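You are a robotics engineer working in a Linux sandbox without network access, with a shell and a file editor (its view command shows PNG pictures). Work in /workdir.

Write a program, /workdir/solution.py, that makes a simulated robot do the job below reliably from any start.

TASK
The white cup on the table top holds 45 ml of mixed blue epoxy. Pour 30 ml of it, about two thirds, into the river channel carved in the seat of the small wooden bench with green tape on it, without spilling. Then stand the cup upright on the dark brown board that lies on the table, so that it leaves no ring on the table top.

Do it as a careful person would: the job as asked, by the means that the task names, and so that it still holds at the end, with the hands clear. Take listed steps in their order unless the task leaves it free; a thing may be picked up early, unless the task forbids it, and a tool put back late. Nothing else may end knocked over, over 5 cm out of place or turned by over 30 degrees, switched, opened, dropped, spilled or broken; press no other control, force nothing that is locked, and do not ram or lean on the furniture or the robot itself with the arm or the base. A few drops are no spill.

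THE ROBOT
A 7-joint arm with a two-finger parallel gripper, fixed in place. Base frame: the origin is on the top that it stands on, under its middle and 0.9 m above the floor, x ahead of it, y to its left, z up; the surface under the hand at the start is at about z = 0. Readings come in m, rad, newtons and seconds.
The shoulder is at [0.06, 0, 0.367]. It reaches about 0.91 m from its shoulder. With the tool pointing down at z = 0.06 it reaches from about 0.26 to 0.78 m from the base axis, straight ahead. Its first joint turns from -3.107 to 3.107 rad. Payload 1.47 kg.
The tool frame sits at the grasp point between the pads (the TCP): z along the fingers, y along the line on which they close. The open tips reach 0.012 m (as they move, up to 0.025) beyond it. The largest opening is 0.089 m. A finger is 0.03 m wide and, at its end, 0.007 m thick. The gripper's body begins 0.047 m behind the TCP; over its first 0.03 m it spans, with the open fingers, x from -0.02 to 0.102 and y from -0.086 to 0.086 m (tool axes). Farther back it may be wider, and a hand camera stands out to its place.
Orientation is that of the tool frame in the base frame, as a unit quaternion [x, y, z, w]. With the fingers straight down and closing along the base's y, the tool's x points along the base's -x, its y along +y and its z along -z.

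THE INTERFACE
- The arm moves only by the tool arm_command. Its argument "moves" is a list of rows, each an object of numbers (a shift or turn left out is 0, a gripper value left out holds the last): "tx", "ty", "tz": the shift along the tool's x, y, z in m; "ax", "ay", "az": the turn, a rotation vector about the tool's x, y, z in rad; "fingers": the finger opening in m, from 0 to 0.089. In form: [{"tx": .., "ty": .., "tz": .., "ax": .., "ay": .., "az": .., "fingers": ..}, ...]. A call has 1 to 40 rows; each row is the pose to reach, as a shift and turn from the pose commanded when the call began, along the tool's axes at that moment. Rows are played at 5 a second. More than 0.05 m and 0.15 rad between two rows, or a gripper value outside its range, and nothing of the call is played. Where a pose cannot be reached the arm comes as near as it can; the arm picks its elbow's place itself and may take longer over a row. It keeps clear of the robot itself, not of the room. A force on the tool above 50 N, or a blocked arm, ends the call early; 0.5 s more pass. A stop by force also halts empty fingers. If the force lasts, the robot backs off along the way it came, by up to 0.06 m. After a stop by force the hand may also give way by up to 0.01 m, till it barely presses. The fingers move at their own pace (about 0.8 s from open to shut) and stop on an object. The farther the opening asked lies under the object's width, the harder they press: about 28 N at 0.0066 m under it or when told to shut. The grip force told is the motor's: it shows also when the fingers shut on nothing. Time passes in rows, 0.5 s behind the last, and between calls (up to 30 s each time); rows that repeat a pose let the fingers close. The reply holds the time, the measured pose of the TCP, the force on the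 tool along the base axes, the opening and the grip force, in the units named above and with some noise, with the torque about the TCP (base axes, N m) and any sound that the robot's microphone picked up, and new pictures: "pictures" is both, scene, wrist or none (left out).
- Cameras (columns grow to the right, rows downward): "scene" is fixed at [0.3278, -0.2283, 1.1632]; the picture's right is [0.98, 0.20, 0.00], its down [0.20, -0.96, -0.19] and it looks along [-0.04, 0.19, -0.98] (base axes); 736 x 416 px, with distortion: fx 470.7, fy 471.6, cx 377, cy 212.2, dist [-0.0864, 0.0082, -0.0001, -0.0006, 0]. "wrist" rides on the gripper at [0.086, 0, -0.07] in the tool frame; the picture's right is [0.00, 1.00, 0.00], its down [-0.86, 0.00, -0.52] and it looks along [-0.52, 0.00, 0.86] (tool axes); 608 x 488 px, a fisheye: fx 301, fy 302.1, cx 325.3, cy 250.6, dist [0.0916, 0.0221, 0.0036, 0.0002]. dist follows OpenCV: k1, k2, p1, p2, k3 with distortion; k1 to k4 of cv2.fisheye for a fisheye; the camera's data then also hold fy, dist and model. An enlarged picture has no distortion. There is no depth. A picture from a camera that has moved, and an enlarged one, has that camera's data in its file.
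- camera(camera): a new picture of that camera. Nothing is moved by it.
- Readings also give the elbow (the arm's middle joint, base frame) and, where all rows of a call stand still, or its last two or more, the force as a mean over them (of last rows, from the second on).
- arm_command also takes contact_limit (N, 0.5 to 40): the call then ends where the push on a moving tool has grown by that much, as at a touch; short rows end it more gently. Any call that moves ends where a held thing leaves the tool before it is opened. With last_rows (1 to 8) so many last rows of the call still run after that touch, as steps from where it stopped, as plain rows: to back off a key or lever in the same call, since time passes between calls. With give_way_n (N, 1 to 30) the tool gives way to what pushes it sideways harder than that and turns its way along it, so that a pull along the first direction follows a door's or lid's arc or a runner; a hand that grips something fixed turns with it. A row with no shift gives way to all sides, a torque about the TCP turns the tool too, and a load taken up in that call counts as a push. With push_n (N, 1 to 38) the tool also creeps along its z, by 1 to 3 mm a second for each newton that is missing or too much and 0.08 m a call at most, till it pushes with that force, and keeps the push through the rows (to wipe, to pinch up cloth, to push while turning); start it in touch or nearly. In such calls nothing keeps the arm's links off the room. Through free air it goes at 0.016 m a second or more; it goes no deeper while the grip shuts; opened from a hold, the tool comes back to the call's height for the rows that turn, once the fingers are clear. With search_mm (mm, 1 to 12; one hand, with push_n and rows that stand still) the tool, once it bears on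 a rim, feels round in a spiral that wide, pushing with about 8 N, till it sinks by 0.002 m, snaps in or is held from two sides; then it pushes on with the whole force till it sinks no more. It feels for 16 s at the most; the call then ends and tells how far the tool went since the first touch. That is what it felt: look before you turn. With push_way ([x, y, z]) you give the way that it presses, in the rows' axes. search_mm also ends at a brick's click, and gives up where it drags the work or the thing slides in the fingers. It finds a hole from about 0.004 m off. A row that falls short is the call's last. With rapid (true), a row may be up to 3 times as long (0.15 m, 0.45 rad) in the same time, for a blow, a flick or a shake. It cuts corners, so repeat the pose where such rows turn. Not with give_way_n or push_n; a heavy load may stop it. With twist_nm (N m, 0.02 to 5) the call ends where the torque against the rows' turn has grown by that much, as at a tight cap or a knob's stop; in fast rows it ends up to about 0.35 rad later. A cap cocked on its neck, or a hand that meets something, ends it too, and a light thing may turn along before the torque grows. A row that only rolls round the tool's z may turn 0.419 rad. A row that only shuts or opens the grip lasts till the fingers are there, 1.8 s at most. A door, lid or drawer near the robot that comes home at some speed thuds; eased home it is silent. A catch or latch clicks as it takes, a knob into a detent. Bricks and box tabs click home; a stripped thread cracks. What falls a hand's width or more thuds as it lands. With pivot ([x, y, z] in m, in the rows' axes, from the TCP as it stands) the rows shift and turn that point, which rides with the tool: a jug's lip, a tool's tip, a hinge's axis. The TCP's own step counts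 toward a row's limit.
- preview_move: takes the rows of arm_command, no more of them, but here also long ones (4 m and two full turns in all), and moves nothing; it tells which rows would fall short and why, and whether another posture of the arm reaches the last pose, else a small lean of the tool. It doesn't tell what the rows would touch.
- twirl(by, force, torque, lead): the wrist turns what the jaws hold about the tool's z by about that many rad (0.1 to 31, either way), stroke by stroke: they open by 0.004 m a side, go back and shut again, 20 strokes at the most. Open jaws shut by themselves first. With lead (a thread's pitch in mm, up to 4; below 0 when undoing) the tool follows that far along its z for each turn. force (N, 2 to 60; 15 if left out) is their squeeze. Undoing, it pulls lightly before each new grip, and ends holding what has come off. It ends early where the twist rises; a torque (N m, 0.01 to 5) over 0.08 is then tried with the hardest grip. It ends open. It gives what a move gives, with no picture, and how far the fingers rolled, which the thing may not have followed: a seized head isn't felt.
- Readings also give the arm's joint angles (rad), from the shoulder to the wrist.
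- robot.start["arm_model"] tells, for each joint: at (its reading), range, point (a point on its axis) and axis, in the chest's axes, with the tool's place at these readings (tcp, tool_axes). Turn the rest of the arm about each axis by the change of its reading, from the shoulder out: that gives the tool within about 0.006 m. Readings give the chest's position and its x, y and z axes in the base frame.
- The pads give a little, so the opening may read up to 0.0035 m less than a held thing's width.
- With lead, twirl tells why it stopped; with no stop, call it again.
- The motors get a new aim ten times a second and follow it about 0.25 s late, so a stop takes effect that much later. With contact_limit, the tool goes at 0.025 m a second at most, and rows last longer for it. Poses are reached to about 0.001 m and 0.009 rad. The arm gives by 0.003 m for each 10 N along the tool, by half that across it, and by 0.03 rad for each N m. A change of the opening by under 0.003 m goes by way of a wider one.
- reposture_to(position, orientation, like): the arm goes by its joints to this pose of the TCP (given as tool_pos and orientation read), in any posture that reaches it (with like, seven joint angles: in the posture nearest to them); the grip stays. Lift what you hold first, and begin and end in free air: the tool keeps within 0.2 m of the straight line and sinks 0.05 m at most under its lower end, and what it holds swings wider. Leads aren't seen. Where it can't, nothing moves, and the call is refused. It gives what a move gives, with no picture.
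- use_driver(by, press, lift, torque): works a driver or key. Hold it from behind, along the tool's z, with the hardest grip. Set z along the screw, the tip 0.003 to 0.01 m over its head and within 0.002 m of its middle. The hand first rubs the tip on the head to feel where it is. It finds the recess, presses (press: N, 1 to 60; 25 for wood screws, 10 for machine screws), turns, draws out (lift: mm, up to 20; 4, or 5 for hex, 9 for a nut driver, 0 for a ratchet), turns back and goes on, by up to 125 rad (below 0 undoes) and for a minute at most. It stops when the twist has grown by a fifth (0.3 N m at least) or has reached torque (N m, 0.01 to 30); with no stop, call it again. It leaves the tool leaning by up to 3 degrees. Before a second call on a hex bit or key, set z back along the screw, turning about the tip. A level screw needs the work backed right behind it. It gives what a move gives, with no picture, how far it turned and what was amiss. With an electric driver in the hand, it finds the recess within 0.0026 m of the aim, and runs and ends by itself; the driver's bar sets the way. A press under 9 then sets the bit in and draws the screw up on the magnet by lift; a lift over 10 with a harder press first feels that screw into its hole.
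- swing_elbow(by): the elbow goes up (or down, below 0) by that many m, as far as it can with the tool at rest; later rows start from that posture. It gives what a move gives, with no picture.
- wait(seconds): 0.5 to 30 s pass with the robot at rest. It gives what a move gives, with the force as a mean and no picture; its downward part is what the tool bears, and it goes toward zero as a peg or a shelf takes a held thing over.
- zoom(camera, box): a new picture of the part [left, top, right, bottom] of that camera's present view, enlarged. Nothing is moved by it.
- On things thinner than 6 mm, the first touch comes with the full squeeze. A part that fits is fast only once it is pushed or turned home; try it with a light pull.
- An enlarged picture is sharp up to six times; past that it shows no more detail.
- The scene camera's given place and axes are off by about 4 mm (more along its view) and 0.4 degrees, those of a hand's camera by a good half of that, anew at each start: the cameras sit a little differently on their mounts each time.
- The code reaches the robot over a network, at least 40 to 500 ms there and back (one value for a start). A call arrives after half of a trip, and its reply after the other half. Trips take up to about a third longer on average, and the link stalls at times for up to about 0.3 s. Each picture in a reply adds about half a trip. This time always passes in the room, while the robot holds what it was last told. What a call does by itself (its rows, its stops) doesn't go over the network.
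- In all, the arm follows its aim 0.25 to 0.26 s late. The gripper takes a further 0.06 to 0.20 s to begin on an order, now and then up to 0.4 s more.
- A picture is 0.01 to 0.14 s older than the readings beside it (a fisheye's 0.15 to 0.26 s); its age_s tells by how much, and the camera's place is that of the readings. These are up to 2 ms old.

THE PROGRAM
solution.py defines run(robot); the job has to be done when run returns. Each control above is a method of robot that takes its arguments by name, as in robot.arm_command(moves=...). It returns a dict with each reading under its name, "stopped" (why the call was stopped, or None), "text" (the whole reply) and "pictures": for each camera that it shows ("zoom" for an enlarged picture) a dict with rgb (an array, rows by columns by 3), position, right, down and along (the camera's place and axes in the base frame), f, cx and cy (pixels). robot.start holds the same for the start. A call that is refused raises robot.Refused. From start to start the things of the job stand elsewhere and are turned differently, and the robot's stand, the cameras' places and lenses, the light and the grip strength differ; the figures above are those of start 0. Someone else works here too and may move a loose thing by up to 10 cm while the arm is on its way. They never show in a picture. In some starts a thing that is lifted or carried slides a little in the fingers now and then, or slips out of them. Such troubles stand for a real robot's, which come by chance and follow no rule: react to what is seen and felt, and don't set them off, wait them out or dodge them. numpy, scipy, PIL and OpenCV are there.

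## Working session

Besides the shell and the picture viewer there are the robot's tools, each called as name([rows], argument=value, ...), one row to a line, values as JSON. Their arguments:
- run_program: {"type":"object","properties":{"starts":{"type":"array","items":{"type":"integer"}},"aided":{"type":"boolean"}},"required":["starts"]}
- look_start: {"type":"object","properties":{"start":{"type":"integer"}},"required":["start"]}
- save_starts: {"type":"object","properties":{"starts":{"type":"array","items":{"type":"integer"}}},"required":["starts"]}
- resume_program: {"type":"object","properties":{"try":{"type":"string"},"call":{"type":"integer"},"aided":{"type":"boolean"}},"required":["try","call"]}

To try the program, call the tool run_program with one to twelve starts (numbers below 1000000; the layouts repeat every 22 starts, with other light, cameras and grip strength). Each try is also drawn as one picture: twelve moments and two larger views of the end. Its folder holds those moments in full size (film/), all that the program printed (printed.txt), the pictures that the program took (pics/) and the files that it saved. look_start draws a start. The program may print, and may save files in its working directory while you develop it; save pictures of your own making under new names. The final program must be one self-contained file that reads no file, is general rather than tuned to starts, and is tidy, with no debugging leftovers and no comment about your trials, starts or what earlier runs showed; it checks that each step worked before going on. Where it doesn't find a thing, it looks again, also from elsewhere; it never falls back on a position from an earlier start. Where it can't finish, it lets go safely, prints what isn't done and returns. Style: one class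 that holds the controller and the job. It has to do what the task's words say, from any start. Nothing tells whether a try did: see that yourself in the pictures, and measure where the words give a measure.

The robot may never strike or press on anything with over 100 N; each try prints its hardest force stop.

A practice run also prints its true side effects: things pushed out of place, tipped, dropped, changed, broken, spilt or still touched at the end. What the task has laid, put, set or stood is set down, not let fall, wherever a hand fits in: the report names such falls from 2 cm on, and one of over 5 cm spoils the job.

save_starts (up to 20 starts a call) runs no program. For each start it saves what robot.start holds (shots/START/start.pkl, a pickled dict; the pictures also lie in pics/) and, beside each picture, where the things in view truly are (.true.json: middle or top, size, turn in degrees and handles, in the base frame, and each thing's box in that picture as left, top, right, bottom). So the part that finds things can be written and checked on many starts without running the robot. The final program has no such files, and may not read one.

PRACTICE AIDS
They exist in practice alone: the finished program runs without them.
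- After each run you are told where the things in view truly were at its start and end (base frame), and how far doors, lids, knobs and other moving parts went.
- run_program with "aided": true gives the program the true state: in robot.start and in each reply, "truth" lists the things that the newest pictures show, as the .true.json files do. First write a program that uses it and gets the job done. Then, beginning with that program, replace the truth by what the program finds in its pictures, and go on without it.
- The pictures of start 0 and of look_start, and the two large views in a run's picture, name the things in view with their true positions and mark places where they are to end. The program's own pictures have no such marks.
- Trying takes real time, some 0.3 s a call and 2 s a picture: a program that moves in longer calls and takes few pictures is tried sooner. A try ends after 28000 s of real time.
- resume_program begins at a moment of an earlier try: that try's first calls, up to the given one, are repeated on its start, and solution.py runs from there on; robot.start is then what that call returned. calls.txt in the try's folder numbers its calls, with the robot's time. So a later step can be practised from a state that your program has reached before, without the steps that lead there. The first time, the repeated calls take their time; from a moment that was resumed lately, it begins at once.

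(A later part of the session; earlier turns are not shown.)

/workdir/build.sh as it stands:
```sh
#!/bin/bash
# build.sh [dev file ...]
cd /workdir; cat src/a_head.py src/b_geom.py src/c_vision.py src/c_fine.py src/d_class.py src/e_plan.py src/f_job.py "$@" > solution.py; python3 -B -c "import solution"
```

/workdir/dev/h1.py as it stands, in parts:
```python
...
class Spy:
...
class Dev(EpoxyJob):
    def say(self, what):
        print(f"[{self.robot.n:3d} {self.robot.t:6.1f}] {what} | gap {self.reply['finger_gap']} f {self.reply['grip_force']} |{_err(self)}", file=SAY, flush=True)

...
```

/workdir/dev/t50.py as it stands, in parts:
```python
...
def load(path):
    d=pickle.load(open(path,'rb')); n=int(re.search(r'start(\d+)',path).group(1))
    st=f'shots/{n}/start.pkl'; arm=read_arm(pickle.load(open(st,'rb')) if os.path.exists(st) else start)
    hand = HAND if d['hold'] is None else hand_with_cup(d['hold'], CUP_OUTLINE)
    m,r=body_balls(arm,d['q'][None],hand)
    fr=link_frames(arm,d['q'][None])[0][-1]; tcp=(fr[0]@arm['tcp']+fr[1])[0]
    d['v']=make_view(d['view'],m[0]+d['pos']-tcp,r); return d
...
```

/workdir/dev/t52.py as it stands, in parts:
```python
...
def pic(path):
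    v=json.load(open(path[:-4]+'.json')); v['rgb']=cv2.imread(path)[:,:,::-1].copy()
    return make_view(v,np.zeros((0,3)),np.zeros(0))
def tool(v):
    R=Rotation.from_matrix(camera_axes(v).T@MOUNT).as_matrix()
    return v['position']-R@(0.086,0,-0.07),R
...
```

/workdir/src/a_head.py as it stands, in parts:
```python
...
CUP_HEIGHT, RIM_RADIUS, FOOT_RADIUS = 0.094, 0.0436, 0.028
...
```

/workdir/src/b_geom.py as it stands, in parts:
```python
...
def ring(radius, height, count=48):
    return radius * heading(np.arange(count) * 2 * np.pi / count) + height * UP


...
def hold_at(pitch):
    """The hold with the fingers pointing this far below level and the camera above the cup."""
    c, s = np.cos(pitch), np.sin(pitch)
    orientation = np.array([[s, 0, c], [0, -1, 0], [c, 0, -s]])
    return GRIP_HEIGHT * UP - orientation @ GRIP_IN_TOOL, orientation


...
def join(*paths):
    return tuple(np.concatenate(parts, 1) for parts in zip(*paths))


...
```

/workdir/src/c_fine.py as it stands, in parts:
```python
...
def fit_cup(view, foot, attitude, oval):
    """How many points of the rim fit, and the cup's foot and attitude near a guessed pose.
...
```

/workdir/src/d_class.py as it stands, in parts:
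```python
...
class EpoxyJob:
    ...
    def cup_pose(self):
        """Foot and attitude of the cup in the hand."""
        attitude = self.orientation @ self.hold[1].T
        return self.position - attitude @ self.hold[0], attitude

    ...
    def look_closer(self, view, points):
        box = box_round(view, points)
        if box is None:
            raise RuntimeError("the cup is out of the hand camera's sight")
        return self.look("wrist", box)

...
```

```bash
cd /workdir && cat dev/tile.py; cat dev/t54.py; python3 - <<'E'
import cv2,numpy as np
r='runs/048_start134/pics/'
ims=[cv2.resize(cv2.imread(r+n+'.png'),(608,488)) for n in ('028_wrist','046_wrist','057_wrist','058_zoom','074_wrist','080_wrist','081_zoom','101_wrist','102_zoom')]
cv2.imwrite('out/a.png',np.vstack([np.hstack(ims[i:i+3]) for i in (0,3,6)]))
E
```

```text
import sys,cv2,numpy as np
def tile(ims,cols,scale=1.0):
    h=max(i.shape[0] for i in ims); w=max(i.shape[1] for i in ims)
    ims=[cv2.copyMakeBorder(i,0,h-i.shape[0],0,w-i.shape[1],0) for i in ims]
    while len(ims)%cols: ims.append(np.zeros_like(ims[0]))
    o=np.vstack([np.hstack(ims[i:i+cols]) for i in range(0,len(ims),cols)])
    return cv2.resize(o,None,fx=scale,fy=scale,interpolation=cv2.INTER_AREA) if scale!=1 else o
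if __name__=='__main__':
    out,cols,scale=sys.argv[1],int(sys.argv[2]),float(sys.argv[3])
    cv2.imwrite(out,tile([cv2.imread(f) for f in sys.argv[4:]],cols,scale))
import sys; sys.path.insert(0,'dev')
from t52 import *
from tile import tile
L={}
def spy(name):
    f=getattr(S,name)
    def g(*a): r=f(*a); L[name]=r; return r
    setattr(S,name,g)
spy('trace_rim'); spy('trace_ridge')
ims=[]; C={}
for arg in sys.argv[1:]:
    run,k,oval=arg.split(':'); oval=float(oval)
    if run not in C: C[run]=[(n,d) for n,d in track('runs/'+run) if d]
    T=C[run]
    for (m,a),(n,d) in zip(T,T[1:]):
        if n!=int(k): continue
        att=d['R']@a['hold'][1].T; foot=d['pos']-att@a['hold'][0]; v=d['v']
        c,f,t=fit_cup(v,foot,att,oval)
        s=2.6; im=cv2.resize(v['rgb'][160:480,150:500,::-1],None,fx=s,fy=s,interpolation=cv2.INTER_CUBIC)
        def dots(p,col,r):
            for x,y in (project(v,p)-(150,160)+0.5)*s-0.5: cv2.circle(im,(int(x*4),int(y*4)),r,col,-1,cv2.LINE_AA,2)
        dots(v['position']+L['trace_rim'],(0,0,255),7); dots(v['position']+L['trace_ridge'],(0,0,255),7)
        dots(f+(ring(RIM_RADIUS,CUP_HEIGHT,90)*(1,1-oval,1))@t.T,(0,255,0),4); dots(f+(ring(RIDGE_RADIUS,CUP_HEIGHT-RIDGE_DEPTH,90)*(1,1-oval,1))@t.T,(0,255,0),4)
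        cv2.putText(im,f'{arg} {c} {np.degrees(np.arccos(t[2,2])):.1f}',(5,20),0,0.7,(0,255,255),2); ims.append(im)
cv2.imwrite('out/a.png',tile(ims,2))
```

View /workdir/out/a.png

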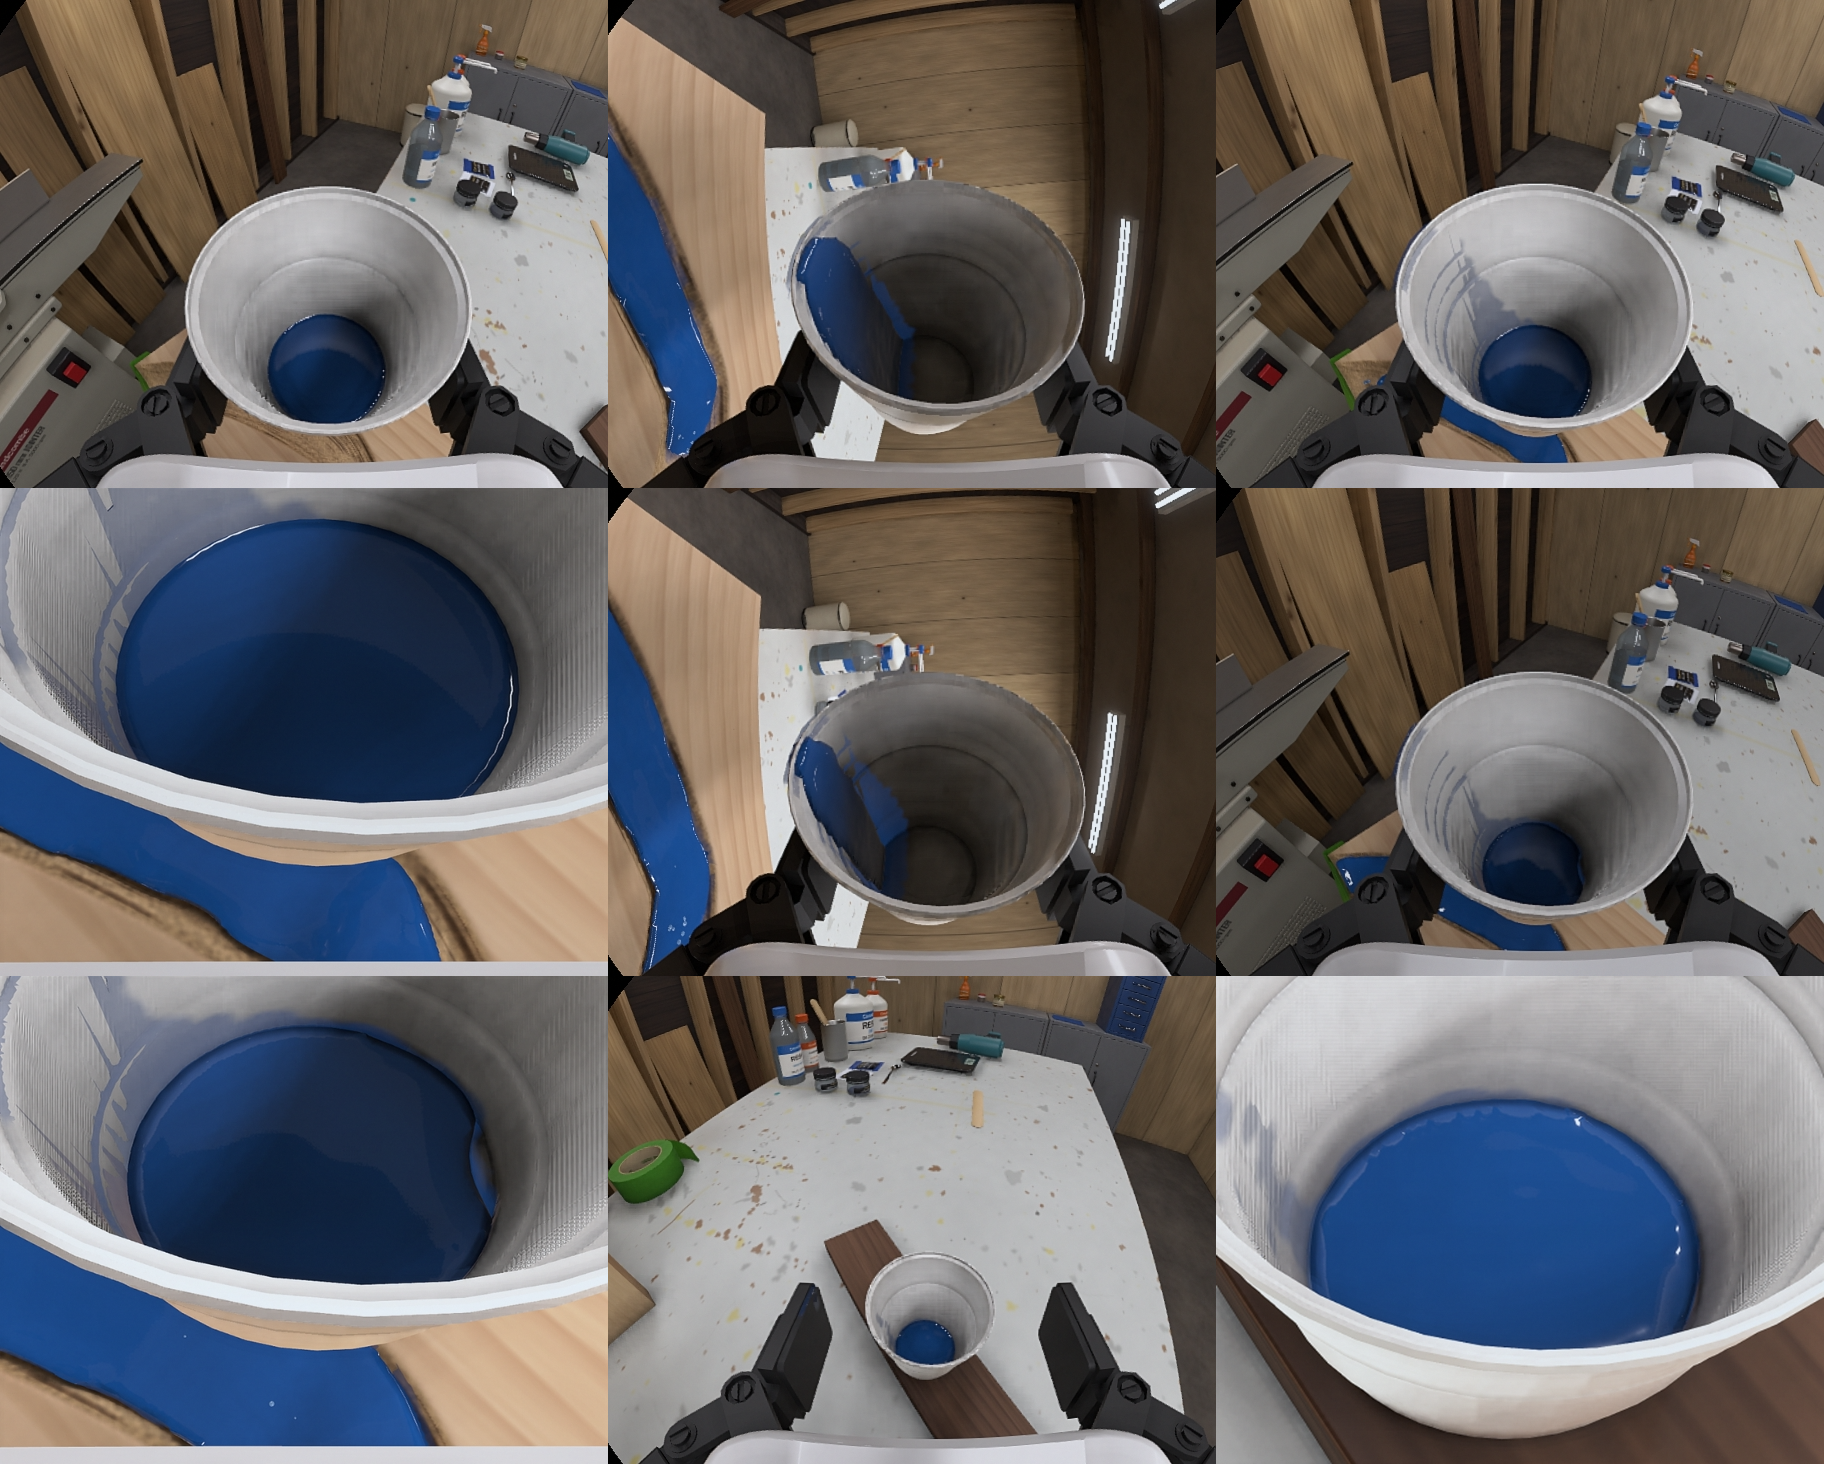

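```bash
cd /workdir && cat > dev/t60.py <<'E'
import sys; sys.path.insert(0,'dev')
from t52 import *
run=sys.argv[1]
hold=None
for p in sorted(glob.glob(f'{run}/pics/*_wrist.png')):
    n=int(os.path.basename(p)[:3])
    if n<13: continue
    v=pic(p); pos,R=tool(v)
    if hold is None: hold=hold_at(np.arcsin(-R[2,2])); hold0=hold
    att=R@hold[1].T; foot=pos-att@hold[0]
    o=[]; best=(0,)
    for ov in (0,0.015,0.03,0.045,0.06,0.08):
        c,f,a=fit_cup(v,foot,att,ov)
        h=a.T@R
        o.append(f"{c:3d} {np.degrees(np.arccos(a[2,2])):5.1f} r{np.degrees(h[2,1]):+.1f} p{np.degrees(np.arcsin(-h[2,2])):.1f}")
        if c>best[0]: best=(c,f,a)
    if best[0]>60:
        _,foot,att=best; hold=(pos-foot)@att,att.T@R
    print(n,f"hand {np.degrees(np.arccos((R@hold0[1].T)[2,2])):5.1f}",' | '.join(o),np.round(hold[0]*1000,1))
E
python3 dev/t60.py runs/048_start134; python3 dev/t60.py runs/048_start133
```

```text
13 hand   0.0 120   0.3 r+0.2 p16.2 | 120   0.8 r+0.4 p15.3 | 113   1.9 r+0.7 p14.2 | 120   3.2 r+0.4 p12.9 | 120   4.2 r+0.4 p11.8 | 117   5.6 r+0.6 p10.5 [-11.3  -2.   61.2]
20 hand   0.0 120   2.3 r+0.7 p18.3 | 118   1.2 r+0.7 p17.0 | 120   0.5 r+0.5 p16.2 | 114   0.8 r+0.4 p15.4 |  99   1.4 r+0.2 p14.7 | 106   3.1 r-0.0 p13.0 [-12.9   0.6  63.7]
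23 hand   0.0 118   2.3 r+0.7 p18.3 | 119   1.2 r+0.7 p17.0 | 120   0.5 r+0.5 p16.2 | 113   0.8 r+0.4 p15.4 |  99   1.3 r+0.2 p14.8 | 102   3.2 r+0.1 p12.9 [-11.3   0.7  61.1]
27 hand   0.7 118   2.0 r+0.8 p18.5 | 119   0.6 r+0.7 p17.1 | 119   0.4 r+0.4 p16.1 | 120   1.2 r+0.4 p15.3 | 120   2.2 r+0.5 p14.3 | 120   3.7 r+0.6 p12.8 [-10.5   0.7  59.8]
28 hand   0.7 118   2.0 r+0.8 p18.5 | 119   0.6 r+0.7 p17.0 | 119   0.4 r+0.5 p16.1 | 120   1.2 r+0.5 p15.3 | 120   2.2 r+0.5 p14.3 | 119   3.7 r+0.6 p12.8 [-10.4   0.6  59.8]
31 hand  45.4  91  42.9 r+2.4 p15.8 |  99  42.9 r+2.5 p15.3 |  99  42.9 r+2.5 p14.7 |  90  43.2 r+2.2 p14.1 |  85  44.9 r+0.6 p12.3 |  68  43.3 r+2.1 p12.9 [-12.9   0.2  60. ]
34 hand  66.9 101  64.2 r+2.7 p16.4 | 102  64.3 r+2.5 p15.3 | 103  64.5 r+2.4 p14.8 | 101  64.6 r+2.2 p14.2 |  95  64.9 r+1.9 p13.5 | 102  64.9 r+2.0 p11.8 [-12.2   0.   59.1]
41 hand  79.7  69  74.7 r+4.9 p13.5 |  79  77.3 r+2.3 p14.4 |  70  75.1 r+4.5 p12.6 |  94  76.5 r+3.1 p11.9 |  89  76.8 r+2.8 p11.4 |  59  75.9 r+3.7 p10.6 [-11.9  -0.9  55.6]
46 hand  82.4  77  77.4 r+5.0 p13.3 |  86  77.7 r+4.7 p12.9 |  89  77.8 r+4.6 p12.4 |  88  77.9 r+4.4 p11.9 |  76  78.2 r+4.2 p11.5 |  68  78.0 r+4.4 p10.7 [-11.6  -0.7  55.9]
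53 hand   3.3 120   1.9 r+3.8 p14.6 | 118   1.6 r+3.7 p14.0 | 111   1.5 r+3.7 p13.4 | 110   1.6 r+3.5 p12.6 | 118   2.4 r+3.6 p11.6 | 111   3.6 r+3.4 p10.1 [-11.   -0.7  58.9]
57 hand   4.4 119   1.1 r+3.8 p14.5 | 118   0.5 r+3.7 p14.0 | 113   0.2 r+3.6 p13.4 | 108   0.8 r+3.4 p12.8 | 118   1.9 r+3.3 p11.6 | 106   3.6 r+2.9 p10.0 [-11.   -0.7  58.9]
59 hand   4.4 117   1.0 r+3.8 p14.5 | 118   0.5 r+3.7 p14.0 | 108   0.1 r+3.6 p13.4 | 113   0.8 r+3.5 p12.7 | 116   2.0 r+3.1 p11.5 | 103   3.6 r+2.9 p10.0 [-10.4  -0.6  58. ]
61 hand  48.6  96  45.0 r+3.6 p14.8 |  96  45.1 r+3.4 p14.2 |  93  45.1 r+3.4 p13.6 |  87  45.2 r+3.3 p13.1 |  81  45.3 r+3.2 p12.7 |  72  45.2 r+3.3 p12.0 [-11.1  -0.3  59.1]
65 hand  75.2  97  71.6 r+3.6 p14.6 | 103  71.6 r+3.5 p14.1 | 100  71.9 r+3.3 p13.5 |  92  72.1 r+3.0 p12.9 |  97  72.2 r+2.9 p11.5 |  68  72.6 r+2.6 p11.7 [-10.3  -0.5  57.9]
69 hand  82.8  92  79.1 r+3.7 p14.4 |  91  79.2 r+3.6 p13.9 |  87  79.5 r+3.3 p13.5 |  84  79.8 r+3.0 p13.0 |  74  80.1 r+2.7 p12.5 |  63  80.4 r+2.4 p11.8 [-10.8  -0.6  58.7]
74 hand  85.6  98  81.9 r+3.7 p14.3 |  97  82.1 r+3.5 p13.8 |  89  82.3 r+3.3 p13.4 |  85  82.5 r+3.1 p12.9 |  76  82.6 r+3.0 p12.4 |  67  82.6 r+3.0 p11.5 [-10.7  -0.7  58.5]
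80 hand   4.7 111   1.1 r+3.8 p14.4 | 117   0.6 r+3.6 p13.8 | 111   0.2 r+3.6 p13.3 | 110   1.1 r+3.2 p12.4 | 109   2.0 r+3.3 p11.4 | 106   3.5 r+2.9 p9.9 [-10.3  -0.6  57.9]
83 hand   4.7 115   1.2 r+3.8 p14.5 | 118   0.6 r+3.7 p13.8 | 109   0.2 r+3.6 p13.3 | 112   1.0 r+3.3 p12.4 | 118   2.2 r+3.1 p11.2 | 109   3.5 r+2.8 p10.0 [-10.4  -0.6  57.8]
86 hand   3.5 117   4.7 r+1.4 p12.0 | 119   5.3 r+1.5 p11.3 | 114   5.7 r+1.5 p10.8 | 107   6.3 r+1.5 p10.2 | 104   7.1 r+1.5 p9.3 | 104   8.8 r+1.2 p7.7 [-11.    0.   57.4]
88 hand   3.6 120   4.6 r+1.1 p12.3 | 118   5.4 r+1.3 p11.4 | 115   6.0 r+1.2 p10.7 | 103   6.4 r+1.7 p10.1 | 115   7.6 r+1.5 p8.9 | 117   8.9 r+1.6 p7.5 [-12.1   0.2  58.8]
91 hand   3.6 119   4.6 r+1.1 p12.3 | 116   5.2 r+1.1 p11.6 | 117   5.9 r+1.2 p10.8 | 114   6.6 r+1.3 p10.0 | 110   7.7 r+1.5 p8.8 | 117   9.0 r+1.4 p7.5 [-12.1   0.2  58.8]
95 hand   3.6 117   4.1 r+1.7 p12.6 | 117   4.6 r+1.6 p12.0 | 112   5.2 r+1.8 p11.3 | 108   6.0 r+1.9 p10.4 | 113   7.0 r+1.8 p9.4 | 118   8.4 r+1.7 p8.0 [-5.6 -0.2 52.2]
101 hand   3.6   0   8.4 r+1.7 p8.0 |   0   8.4 r+1.7 p8.0 |   0   8.4 r+1.7 p8.0 |   0   8.4 r+1.7 p8.0 |   0   8.4 r+1.7 p8.0 |   0   8.4 r+1.7 p8.0 [-5.6 -0.2 52.2]
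103 hand   3.6   0   8.4 r+1.7 p8.0 |   0   8.4 r+1.7 p8.0 |   0   8.4 r+1.7 p8.0 |   0   8.4 r+1.7 p8.0 |   0   8.4 r+1.7 p8.0 |   0   8.4 r+1.7 p8.0 [-5.6 -0.2 52.2]
13 hand   0.2 120   0.5 r+0.2 p15.7 | 120   1.2 r+0.2 p15.0 | 119   2.3 r+0.4 p13.8 | 119   3.4 r+0.4 p12.6 | 120   4.5 r+0.3 p11.6 | 120   5.8 r+0.3 p10.2 [-11.5  -0.2  60.6]
20 hand   0.3 114   1.1 r+0.7 p17.2 | 119   0.5 r+0.8 p16.3 | 115   0.9 r+0.7 p15.5 | 115   1.5 r+0.8 p14.7 | 115   2.6 r+0.7 p13.6 | 117   4.2 r+0.6 p12.0 [-11.   -0.6  61.2]
22 hand   0.3 115   1.1 r+0.7 p17.2 | 119   0.6 r+0.8 p16.2 | 117   0.8 r+0.7 p15.5 | 116   1.5 r+0.8 p14.7 | 112   2.4 r+0.8 p13.7 | 115   4.1 r+0.7 p12.1 [-11.   -0.6  61.2]
26 hand   0.6 115   1.8 r+0.6 p17.5 | 117   0.6 r+0.5 p16.3 | 119   0.3 r+0.6 p15.4 | 120   1.0 r+0.8 p14.7 | 119   2.1 r+0.6 p13.6 | 119   3.7 r+0.7 p12.0 [-9.6 -0.6 58.9]
27 hand   0.7 120   1.9 r+0.8 p17.5 | 118   0.7 r+0.7 p16.3 | 118   0.2 r+0.7 p15.5 | 120   0.9 r+0.7 p14.7 | 120   2.1 r+0.6 p13.5 | 120   3.7 r+0.6 p12.0 [-12.1  -0.5  62.6]
30 hand  45.5 120  44.9 r+0.7 p17.6 | 118  44.8 r+0.7 p16.4 | 118  44.9 r+0.6 p15.5 | 120  44.9 r+0.6 p14.6 | 118  44.9 r+0.7 p13.4 | 119  45.0 r+0.6 p12.0 [-12.   -0.5  62.6]
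34 hand  64.7 119  63.6 r+1.1 p17.5 | 120  63.7 r+1.0 p16.4 | 119  64.0 r+0.6 p15.4 | 119  64.1 r+0.6 p14.5 | 119  64.1 r+0.6 p13.4 | 119  64.1 r+0.6 p12.0 [-11.1  -0.6  61.2]
40 hand  78.7 119  77.9 r+0.8 p18.1 | 118  78.1 r+0.7 p16.8 | 103  77.5 r+1.3 p15.7 | 108  77.7 r+1.0 p14.5 | 115  78.1 r+0.7 p13.6 | 117  78.3 r+0.5 p12.6 [-12.3  -0.8  63.1]
45 hand  80.9 110  79.8 r+1.0 p18.3 | 107  79.6 r+1.2 p17.2 | 109  80.3 r+0.6 p15.2 | 104  80.0 r+0.9 p14.5 | 115  80.3 r+0.6 p13.6 | 108  80.4 r+0.5 p12.7 [-8.5 -0.8 57.9]
52 hand   0.9 116   0.6 r+1.3 p16.6 | 111   0.7 r+1.1 p15.4 | 117   1.4 r+1.3 p14.9 | 118   2.1 r+1.1 p14.1 | 116   3.5 r+1.2 p12.7 | 118   4.8 r+1.0 p11.3 [-9.5 -0.7 58.4]
55 hand   0.9 110   0.4 r+1.1 p16.5 | 115   0.8 r+1.3 p15.5 | 119   1.3 r+1.3 p14.9 | 117   2.1 r+1.2 p14.1 | 116   3.4 r+1.2 p12.8 | 117   4.9 r+1.0 p11.2 [-10.4  -0.6  59.6]
59 hand   1.3 119   4.4 r+0.6 p11.6 | 120   5.1 r+0.6 p10.9 | 120   5.6 r+0.4 p10.5 | 106   6.3 r+0.3 p9.8 | 116   7.6 r+0.3 p8.5 | 119   9.1 r+0.3 p6.9 [-9.8 -0.4 58.8]
61 hand   1.3 113   8.0 r+0.1 p8.4 | 116   8.6 r+0.2 p7.9 | 119   9.3 r+0.1 p7.2 | 114  10.4 r+0.0 p6.1 | 116  11.2 r+0.0 p5.3 | 115  12.2 r-0.0 p4.2 [-9.8 -0.2 56.7]
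64 hand   1.3 115  10.6 r+0.4 p5.9 | 117  11.1 r+0.4 p5.3 | 113  11.6 r+0.5 p4.9 | 116  12.2 r+0.3 p4.2 | 114  13.1 r+0.3 p3.4 | 117  14.0 r+0.4 p2.5 [-12.4  -0.2  56.9]
67 hand   1.3 114   9.2 r+0.6 p7.3 | 118   9.9 r+0.6 p6.6 | 113  10.5 r+0.6 p6.0 | 113  11.3 r+0.6 p5.2 | 120  11.9 r+0.6 p4.6 | 117  13.0 r+0.5 p3.5 [-7.  -0.3 52.8]
74 hand   1.3   0  14.2 r+1.0 p2.3 |   0  14.8 r+1.0 p1.7 |   0  15.3 r+1.0 p1.2 |   0  16.0 r+0.3 p0.5 |  24  21.5 r+5.4 p-4.7 |   0  17.0 r+1.0 p-0.5 [-7.  -0.3 52.8]
76 hand   1.3   0  17.8 r+0.9 p-1.4 |   0  18.3 r+0.9 p-1.9 |   0  18.8 r+0.9 p-2.3 |   0  19.3 r+0.9 p-2.8 |   0  19.7 r+0.9 p-3.3 |   0  20.7 r+1.8 p-4.3 [-7.  -0.3 52.8]
```

```bash
cd /workdir && python3 dev/t54.py 048_start134:31:0.03 048_start134:46:0.03 048_start134:69:0.03 048_start134:74:0.03; cat dev/t56.py; ls /tmp/held | wc -l; ls /tmp/held | head
```

```text
import sys; sys.path.insert(0,'dev')
from t52 import *
import pickle
from multiprocessing import Pool
P={}
def trace_rim(view, middle, attitude, reach, slack):
    log = blur(view["log"], 0.8)
    def respond(across):
        prof=sample(view, log, across)
        slope = abs(ndimage.gaussian_filter1d(prof, 1.5, 1, order=1)).mean(-1)
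        edges, columns = slope / (slope + 0.01), np.arange(across.shape[1])
        outward, sights = across[:, 1] - across[:, 0], across - view["position"]
        step = np.linalg.norm(outward[0])
        slant = (sights * outward[:, None] / step).sum(-1) / -(sights @ attitude[:, 2])
        def inside(values,inset,depth):
            shifted = np.rint(columns - (inset + depth * slant) / step).astype(int)
            return values[np.arange(len(values))[:,None],shifted.clip(0, columns[-1])]
        response = sum(w*inside(edges,i,d) for i,d,w in RIM_EDGES)
        if P.get('dark'):
            top,wall=inside(prof,0.0007,0.0003),inside(prof,0.0044,0.0032)
            darker=wall[...,2]-top[...,2]
            if P.get('red'): darker=wall[...,2]-top.min(-1)
            response=response-P['w']*ramp(darker,*P['dark'])
        return response
    return trace_ring(view, middle, attitude, RIM_RADIUS, reach, slack, respond)
S.trace_rim=trace_rim
L={}; _r=S.trace_ridge
def tr(*a): L['r']=_r(*a); return L['r']
S.trace_ridge=tr
def one(a):
    f,p=a; P.clear(); P.update(p); out=[]
    for o in pickle.load(open(f,'rb')):
        v=make_view(o['view'],np.zeros((0,3)),np.zeros(0)); L['r']=np.zeros((0,3))
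        if o['att'][2,2]>0.6: continue
        best=(65,o['foot'],o['att'])
        for slide in ((0, 0, 0), (0.01, 0, -0.003), (0.018, 0, -0.009), (-0.008, 0, 0), (0, 0, -0.015),(0, 0, -0.03)):
            best=max(best,fit_cup(v,o['foot']+o['att']@slide,o['att'],o['oval']),key=score_of)
            if best[0]>100: break
        c,foot,att=best
        rr=np.median(abs(off_circle(v['position'],L['r'],foot+(CUP_HEIGHT-RIDGE_DEPTH)*att[:,2],att,RIDGE_RADIUS,o['oval']))) if len(L['r']) else np.nan
        e=np.full(3,np.nan) if o['centre'] is None else (foot+0.047*att[:,2]-o['centre'])@att
        tl=np.degrees(np.arccos(min(att[2,2],1)))
        out.append((o['name'],c,rr*1000,*e*1000,tl-o['tilt'] if o['tilt'] and tl>30 else np.nan,tl))
    return out
if __name__=='__main__':
  files=sorted(glob.glob('/tmp/held/*.pkl'))
  with Pool(2) as pool:
    for k,p in enumerate(eval(sys.argv[1])):
        R=sum(pool.map(one,[(f,p) for f in files],1),[]); A=np.array([r[1:] for r in R],float)
        e=np.linalg.norm(A[:,2:5],axis=1)
        print(p,f"count mean {A[:,0].mean():.1f} <65 {(A[:,0]<=65).sum()} <=100 {(A[:,0]<=100).sum()} ridge med {np.nanmedian(A[:,1]):.2f} >0.6 {(A[:,1]>0.6).sum()} >1 {(A[:,1]>1).sum()} pos med {np.nanmedian(e):.2f} >3 {(e>3).sum()} >4 {(e>4).sum()} tilt {np.nanmean(A[:,5]):.2f} sd {np.nanstd(A[:,5]):.2f} >1 {(abs(A[:,5])>1).sum()}",flush=True)
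        print('   ',len(R),[(r[0],int(r[1]),round(float(r[6]),1),round(float(r[7]),1)) for r in R if abs(r[6])>0.95 or r[1]<=85 or 'start116' in r[0]][:30])
        pickle.dump(R,open(f'/tmp/R{k}.pkl','wb'))
57
033_start1.pkl
033_start17.pkl
033_start2.pkl
033_start22.pkl
033_start3.pkl
033_start31.pkl
033_start37.pkl
033_start4.pkl
033_start5.pkl
033_start7.pkl
```

View /workdir/out/a.png

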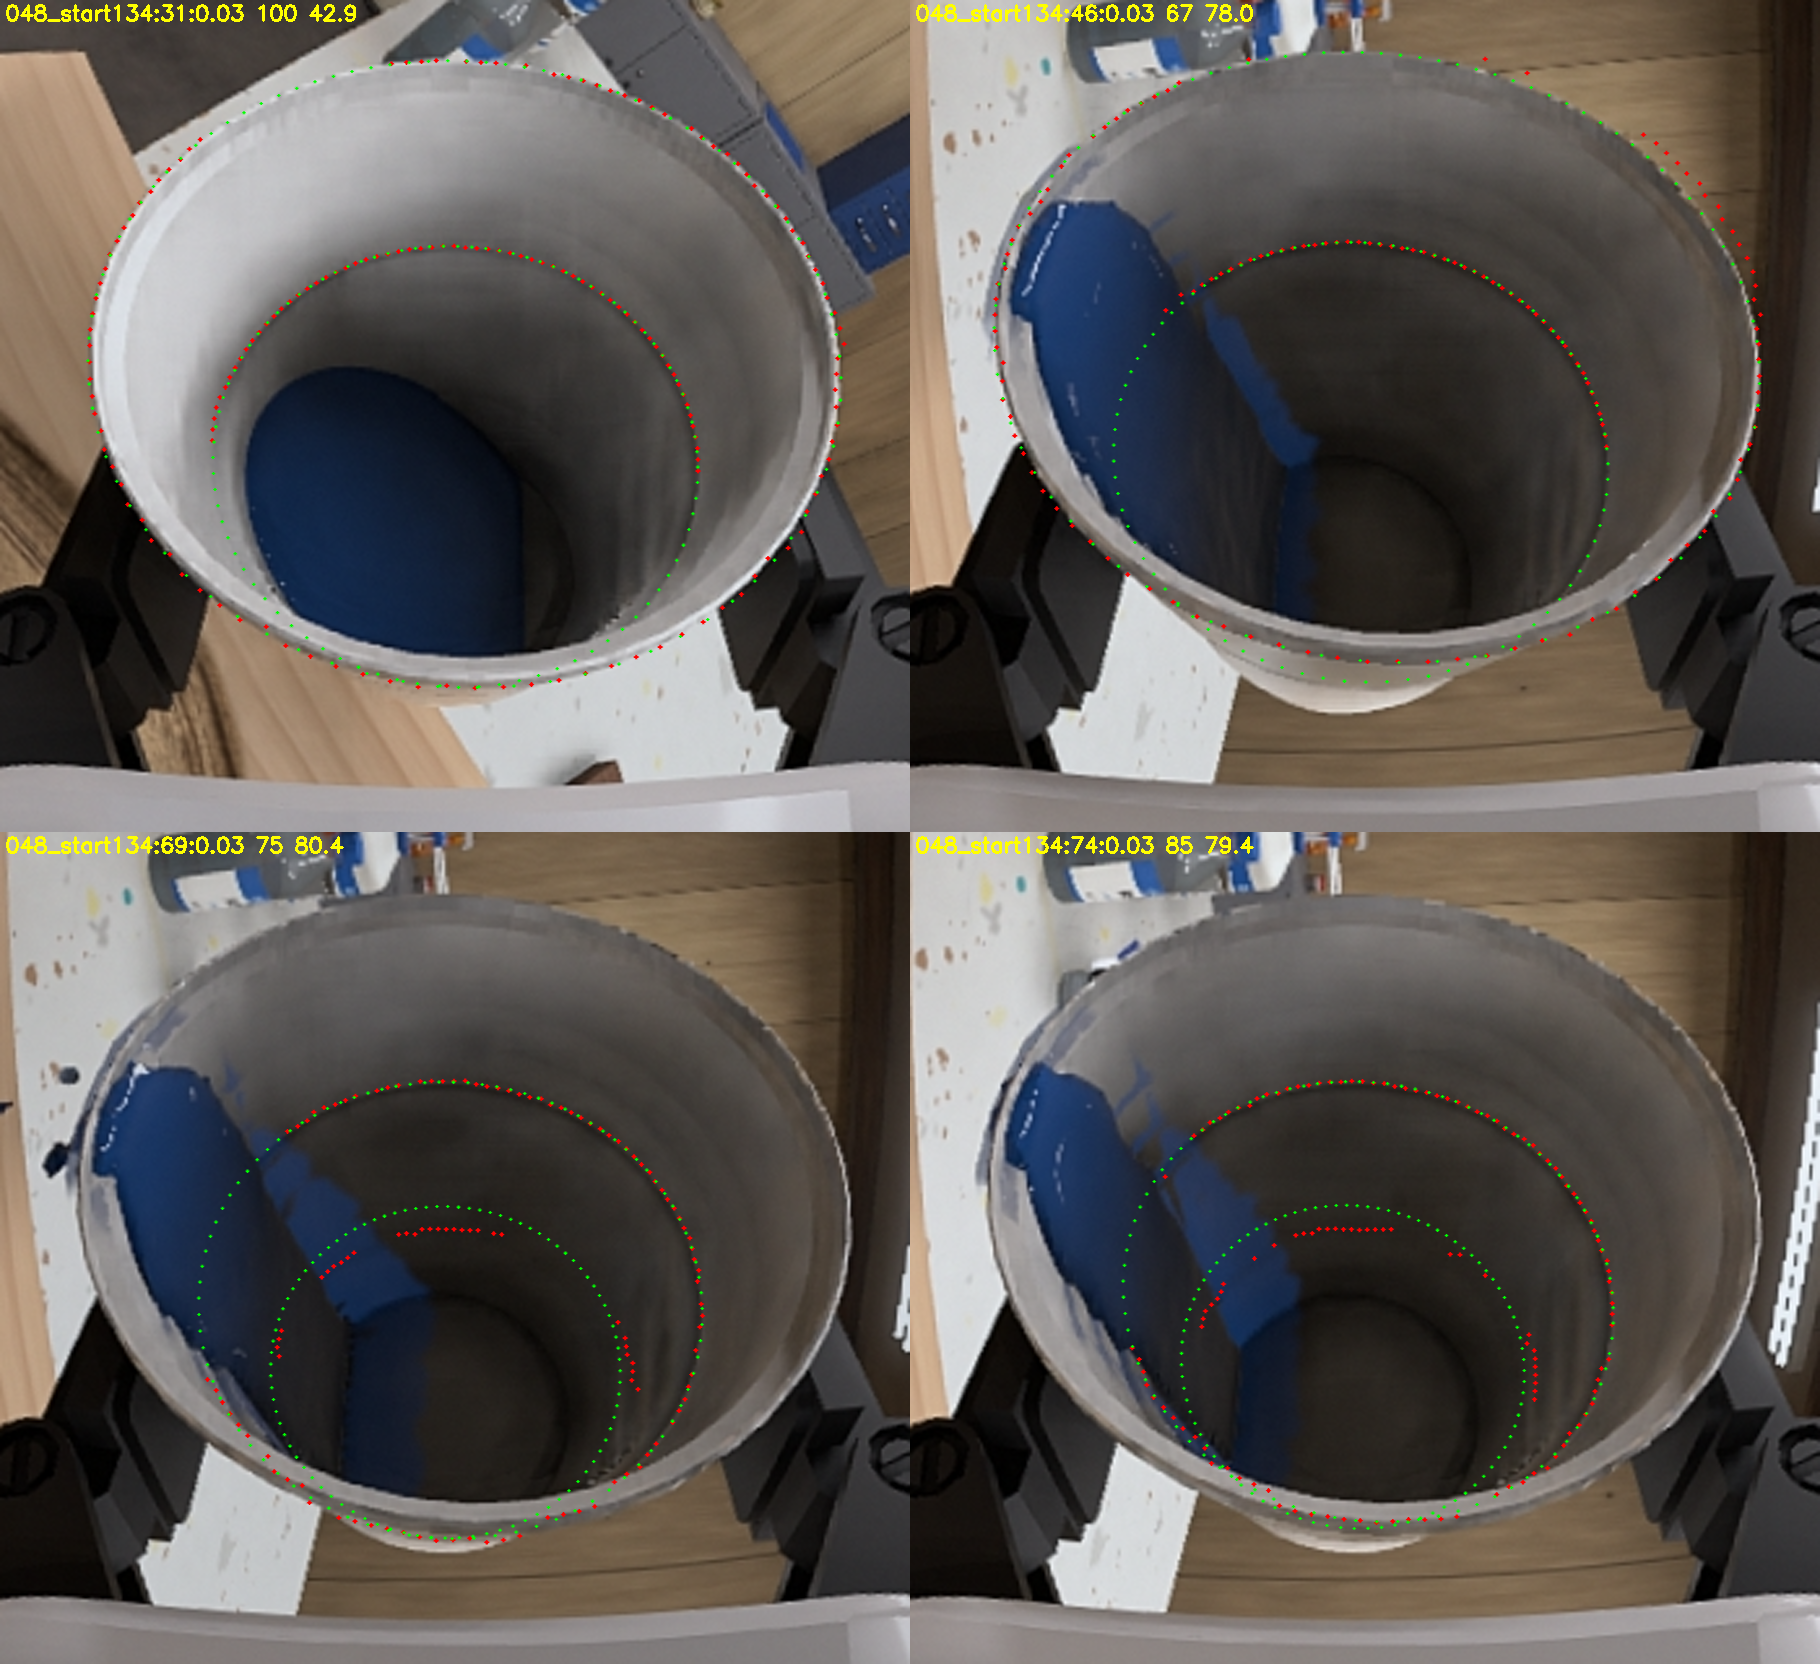

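```bash
cd /workdir && cat dev/t55.py; ls /tmp/held | tr '\n' ' '; du -sh /tmp/held; df -h /tmp /workdir | cat; cat src/c_vision.py | head -120
```

```text
# builds a set of held-cup views
import sys; sys.path.insert(0,'dev')
from t52 import *
import pickle
from multiprocessing import Pool
def one(run):
    out=[]
    if os.path.exists(run+'/say.txt'):
        for p in sorted(glob.glob(run+'/v*.pkl')):
            d=pickle.load(open(p,'rb'))
            if d['hold'] is None or d['camera']!='wrist' or d['box'] is not None: continue
            att=d['R']@d['hold'][1].T; foot=d['pos']-att@d['hold'][0]; t=d['truth']['mixing cup']
            if not out: out.append(None); continue
            out.append(dict(name=run[5:]+':'+p[-7:-4],view=d['view'],foot=foot,att=att,R=d['R'],oval=np.interp(d['force'],GRIP_FORCES,OVALS),centre=np.array(t['centre']),tilt=t['tilt']))
        out=out[1:]
    else:
        T=[(n,d) for n,d in track(run) if d]
        for (m,a),(n,d) in zip(T,T[1:]):
            att=d['R']@a['hold'][1].T; foot=d['pos']-att@a['hold'][0]
            out.append(dict(name=f'{run[5:]}:{n}',view={k:x for k,x in d['v'].items() if k not in('log','clear')},foot=foot,att=att,R=d['R'],oval=0.028,centre=None,tilt=None))
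    keep=[o for i,o in enumerate(out) if o['att'][2,2]<0.9 or i%3==0]
    pickle.dump(keep,open(f'/tmp/held/{run[5:]}.pkl','wb')); return len(keep)
os.makedirs('/tmp/held',exist_ok=True)
runs=[r for k in ('033','034','035','037','045','046','047') for r in sorted(glob.glob(f'runs/{k}_start*')) if 'start100' not in r]
with Pool(2) as p: print(sum(p.map(one,runs,1)))
033_start1.pkl 033_start17.pkl 033_start2.pkl 033_start22.pkl 033_start3.pkl 033_start31.pkl 033_start37.pkl 033_start4.pkl 033_start5.pkl 033_start7.pkl 034_start11.pkl 034_start13.pkl 034_start18.pkl 034_start19.pkl 034_start21.pkl 034_start28.pkl 034_start30.pkl 034_start32.pkl 034_start36.pkl 034_start37.pkl 034_start38.pkl 034_start39.pkl 035_start101.pkl 035_start102.pkl 035_start103.pkl 035_start104.pkl 035_start105.pkl 035_start106.pkl 035_start107.pkl 035_start108.pkl 035_start109.pkl 035_start110.pkl 035_start111.pkl 037_start103.pkl 037_start104.pkl 045_start14.pkl 045_start2.pkl 045_start5.pkl 045_start9.pkl 046_start12.pkl 046_start13.pkl 046_start19.pkl 046_start2.pkl 046_start5.pkl 046_start7.pkl 047_start112.pkl 047_start113.pkl 047_start114.pkl 047_start115.pkl 047_start116.pkl 047_start117.pkl 047_start118.pkl 047_start119.pkl 047_start120.pkl 047_start121.pkl 047_start122.pkl 047_start123.pkl 341M	/tmp/held
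Filesystem      Size  Used Avail Use% Mounted on
/dev/vda        252G  7.7G   74G  10% /
/dev/vda        252G  7.7G   74G  10% /


# ---------------------------------------------------------------- pictures
# A view is a camera's picture with "log" (its colours' logarithms) and "clear" (1 where the
# robot and what it holds do not block the sight).

def camera_axes(view):
    return np.array([view["right"], view["down"], view["along"]], float)


def focal(view):
    return np.array([view["f"], view.get("fy", view["f"])], float)


def project(view, points):
    """Pixels of base frame points."""
    seen = (points - view["position"]) @ camera_axes(view).T
    if view.get("model") == "fisheye":
        side = np.hypot(seen[..., 0], seen[..., 1]) + 1e-12
        angle = np.arctan2(side, seen[..., 2])
        bent = angle * np.polyval(np.r_[view["dist"][::-1], 1], angle ** 2)
        flat = seen[..., :2] * (bent / side)[..., None]
    else:
        flat = seen[..., :2] / np.maximum(seen[..., 2:], 1e-3)
        if view.get("dist") is not None:
            k1, k2, _, _, k3 = view["dist"]
            square = np.minimum((flat ** 2).sum(-1, keepdims=True), 2.0)
            flat = flat * np.polyval([k3, k2, k1, 1], square)
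    return flat * focal(view) + (view["cx"], view["cy"])


def rays(view, pixels):
    """Unit directions, in the base frame, of pixels."""
    flat = ((pixels - (view["cx"], view["cy"])) / focal(view)).reshape(-1, 1, 2)
    if view.get("model") == "fisheye":
        flat = cv2.fisheye.undistortPoints(flat, np.eye(3), np.array(view["dist"], float))
    elif view.get("dist") is not None:
        flat = cv2.undistortPoints(flat, np.eye(3), np.array(view["dist"], float))
    flat = flat.reshape(pixels.shape)
    ways = np.concatenate([flat, np.ones_like(flat[..., :1])], -1) @ camera_axes(view)
    return ways / np.linalg.norm(ways, axis=-1, keepdims=True)


def blocked(eye, ways, middles, radii):
    """Which lines of sight from the eye pass through one of the balls."""
    offsets = middles - eye
    distance = np.linalg.norm(offsets, axis=-1)
    outside = distance > radii + 0.012
    cone = np.sqrt(1 - (radii[outside] / distance[outside]) ** 2)
    return (ways @ (offsets[outside] / distance[outside, None]).T > cone).any(-1)


def make_view(picture, middles, radii):
    """A view of a picture, or of another view, in which these balls block the sight."""
    view = dict(picture, position=np.array(picture["position"], float))
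    height, width = picture["rgb"].shape[:2]
    pixels = np.stack(np.meshgrid(np.linspace(1.5, width - 2.5, width // 4),
                                  np.linspace(1.5, height - 2.5, height // 4)), -1)
    clear = ~blocked(view["position"], rays(view, pixels), middles, radii + 0.004)
    view["clear"] = cv2.resize(clear.astype(np.float32), (width, height)) * picture.get("clear", 1)
    view["clear"][picture["rgb"].max(-1) < 3] = 0
    view["log"] = np.log(picture["rgb"].astype(np.float32) + 8)
    return view


def sample(view, image, points):
    """An image of this view, read where the points (rows by columns by 3) show; 0 outside it."""
    pixels = project(view, points).astype(np.float32)
    return cv2.remap(image, pixels[..., 0], pixels[..., 1], cv2.INTER_LINEAR)


def visible(view, points):
    return sample(view, view["clear"], points) > 0.99


def blur(image, sigma):
    return cv2.GaussianBlur(image, (0, 0), sigma)


def ramp(value, low, high):
    return np.clip((value - low) / (high - low), 0, 1)


def score_of(finding):
    """The score that a finding begins with."""
    return finding[0]


def box_round(view, points):
    """The part of the picture that shows these points, or None where they lie outside it."""
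    pixels = project(view, points).reshape(-1, 2)
    size = np.array(view["rgb"].shape[1::-1])
    low, high = np.maximum(pixels.min(0), 0), np.minimum(pixels.max(0), size - 1)
    return [int(v) for v in (*low, *high)] if (high - low).min() > 20 else None


def colours(view):
    """Lightness, warmth (red over blue) and yellowness, against the white of the table top."""
    log = blur(view["log"], 0.7)
    light, spread = log.mean(-1), np.ptp(log, axis=-1)
    plain = (view["clear"] > 0.99) & (spread < 0.22) & (log.max(-1) < np.log(258))
    plain |= not plain.any()
    white = np.median(log[plain & (light >= np.percentile(light[plain], 90) - 0.3)], 0)
    red, green, blue = np.moveaxis(log - white.astype(np.float32), -1, 0)
    return (red + green + blue) / 3, red - blue, green - blue


# ---------------------------------------------------------------- finding things on the table

def search_table(view, height, images, shapes, judge, yaws):
    """The best place for a flat shape at this height, and its score.

    `shapes` gives masks for points in the thing's frame. `judge` scores the images' means
    under them, and gets the share of the first mask that is in sight.
    """
    plane = on_thing((0.5, 0, 0), grid((0.75, 0.95), 0.007), height)
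    patch = grid((0.2, 0.2), 0.007)
    size = [fft.next_fast_len(n + len(patch), True) for n in plane.shape[:2]]
    middle = tuple(slice(len(patch) // 2, len(patch) // 2 + n) for n in plane.shape[:2])
    seen = visible(view, plane).astype(np.float32)
```

```bash
cd /workdir && cat > dev/x17.py <<'E'


class Zoomed(Level):
    def gauge_cup(self):
        try:
            return super().gauge_cup()
        finally:
            foot, attitude = self.cup_pose()
            self.look_closer(self.last, foot + ring(RIM_RADIUS + 0.008, CUP_HEIGHT) @ attitude.T)

    def look(self, camera, box=None):
        v = super().look(camera, box)
        if box is None: self.last = v
        return v


def run(robot):
    j = Zoomed(Spy(robot)); j.run(); j.say('end')
E
python3 - <<'E'
import pickle,numpy as np,collections,glob
R=pickle.load(open(sorted(glob.glob('/tmp/R?.pkl'))[0],'rb'))
D=collections.defaultdict(list)
for r in R: D[r[0].split(':')[0]].append(r[1])
for k,v in sorted(D.items(),key=lambda kv:np.mean(kv[1]))[:16]: print(k,[int(x) for x in v])
E
./build.sh dev/h1.py dev/x13.py dev/x17.py
```

```text
047_start113 [91, 85, 86]
034_start36 [82, 84, 90, 97, 85, 91]
037_start104 [82, 97, 86]
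033_start3 [91, 89, 89]
034_start28 [110, 86, 88]
034_start38 [82, 103, 99]
037_start103 [81, 109, 104]
033_start22 [98, 94, 103]
047_start114 [100, 107, 97, 99, 92, 95]
047_start116 [103, 98, 100]
047_start112 [104, 96, 102]
033_start37 [114, 94, 95]
046_start2 [111, 93, 99]
034_start39 [101, 104, 103]
047_start121 [107, 102, 103]
033_start17 [105, 103, 107]
```

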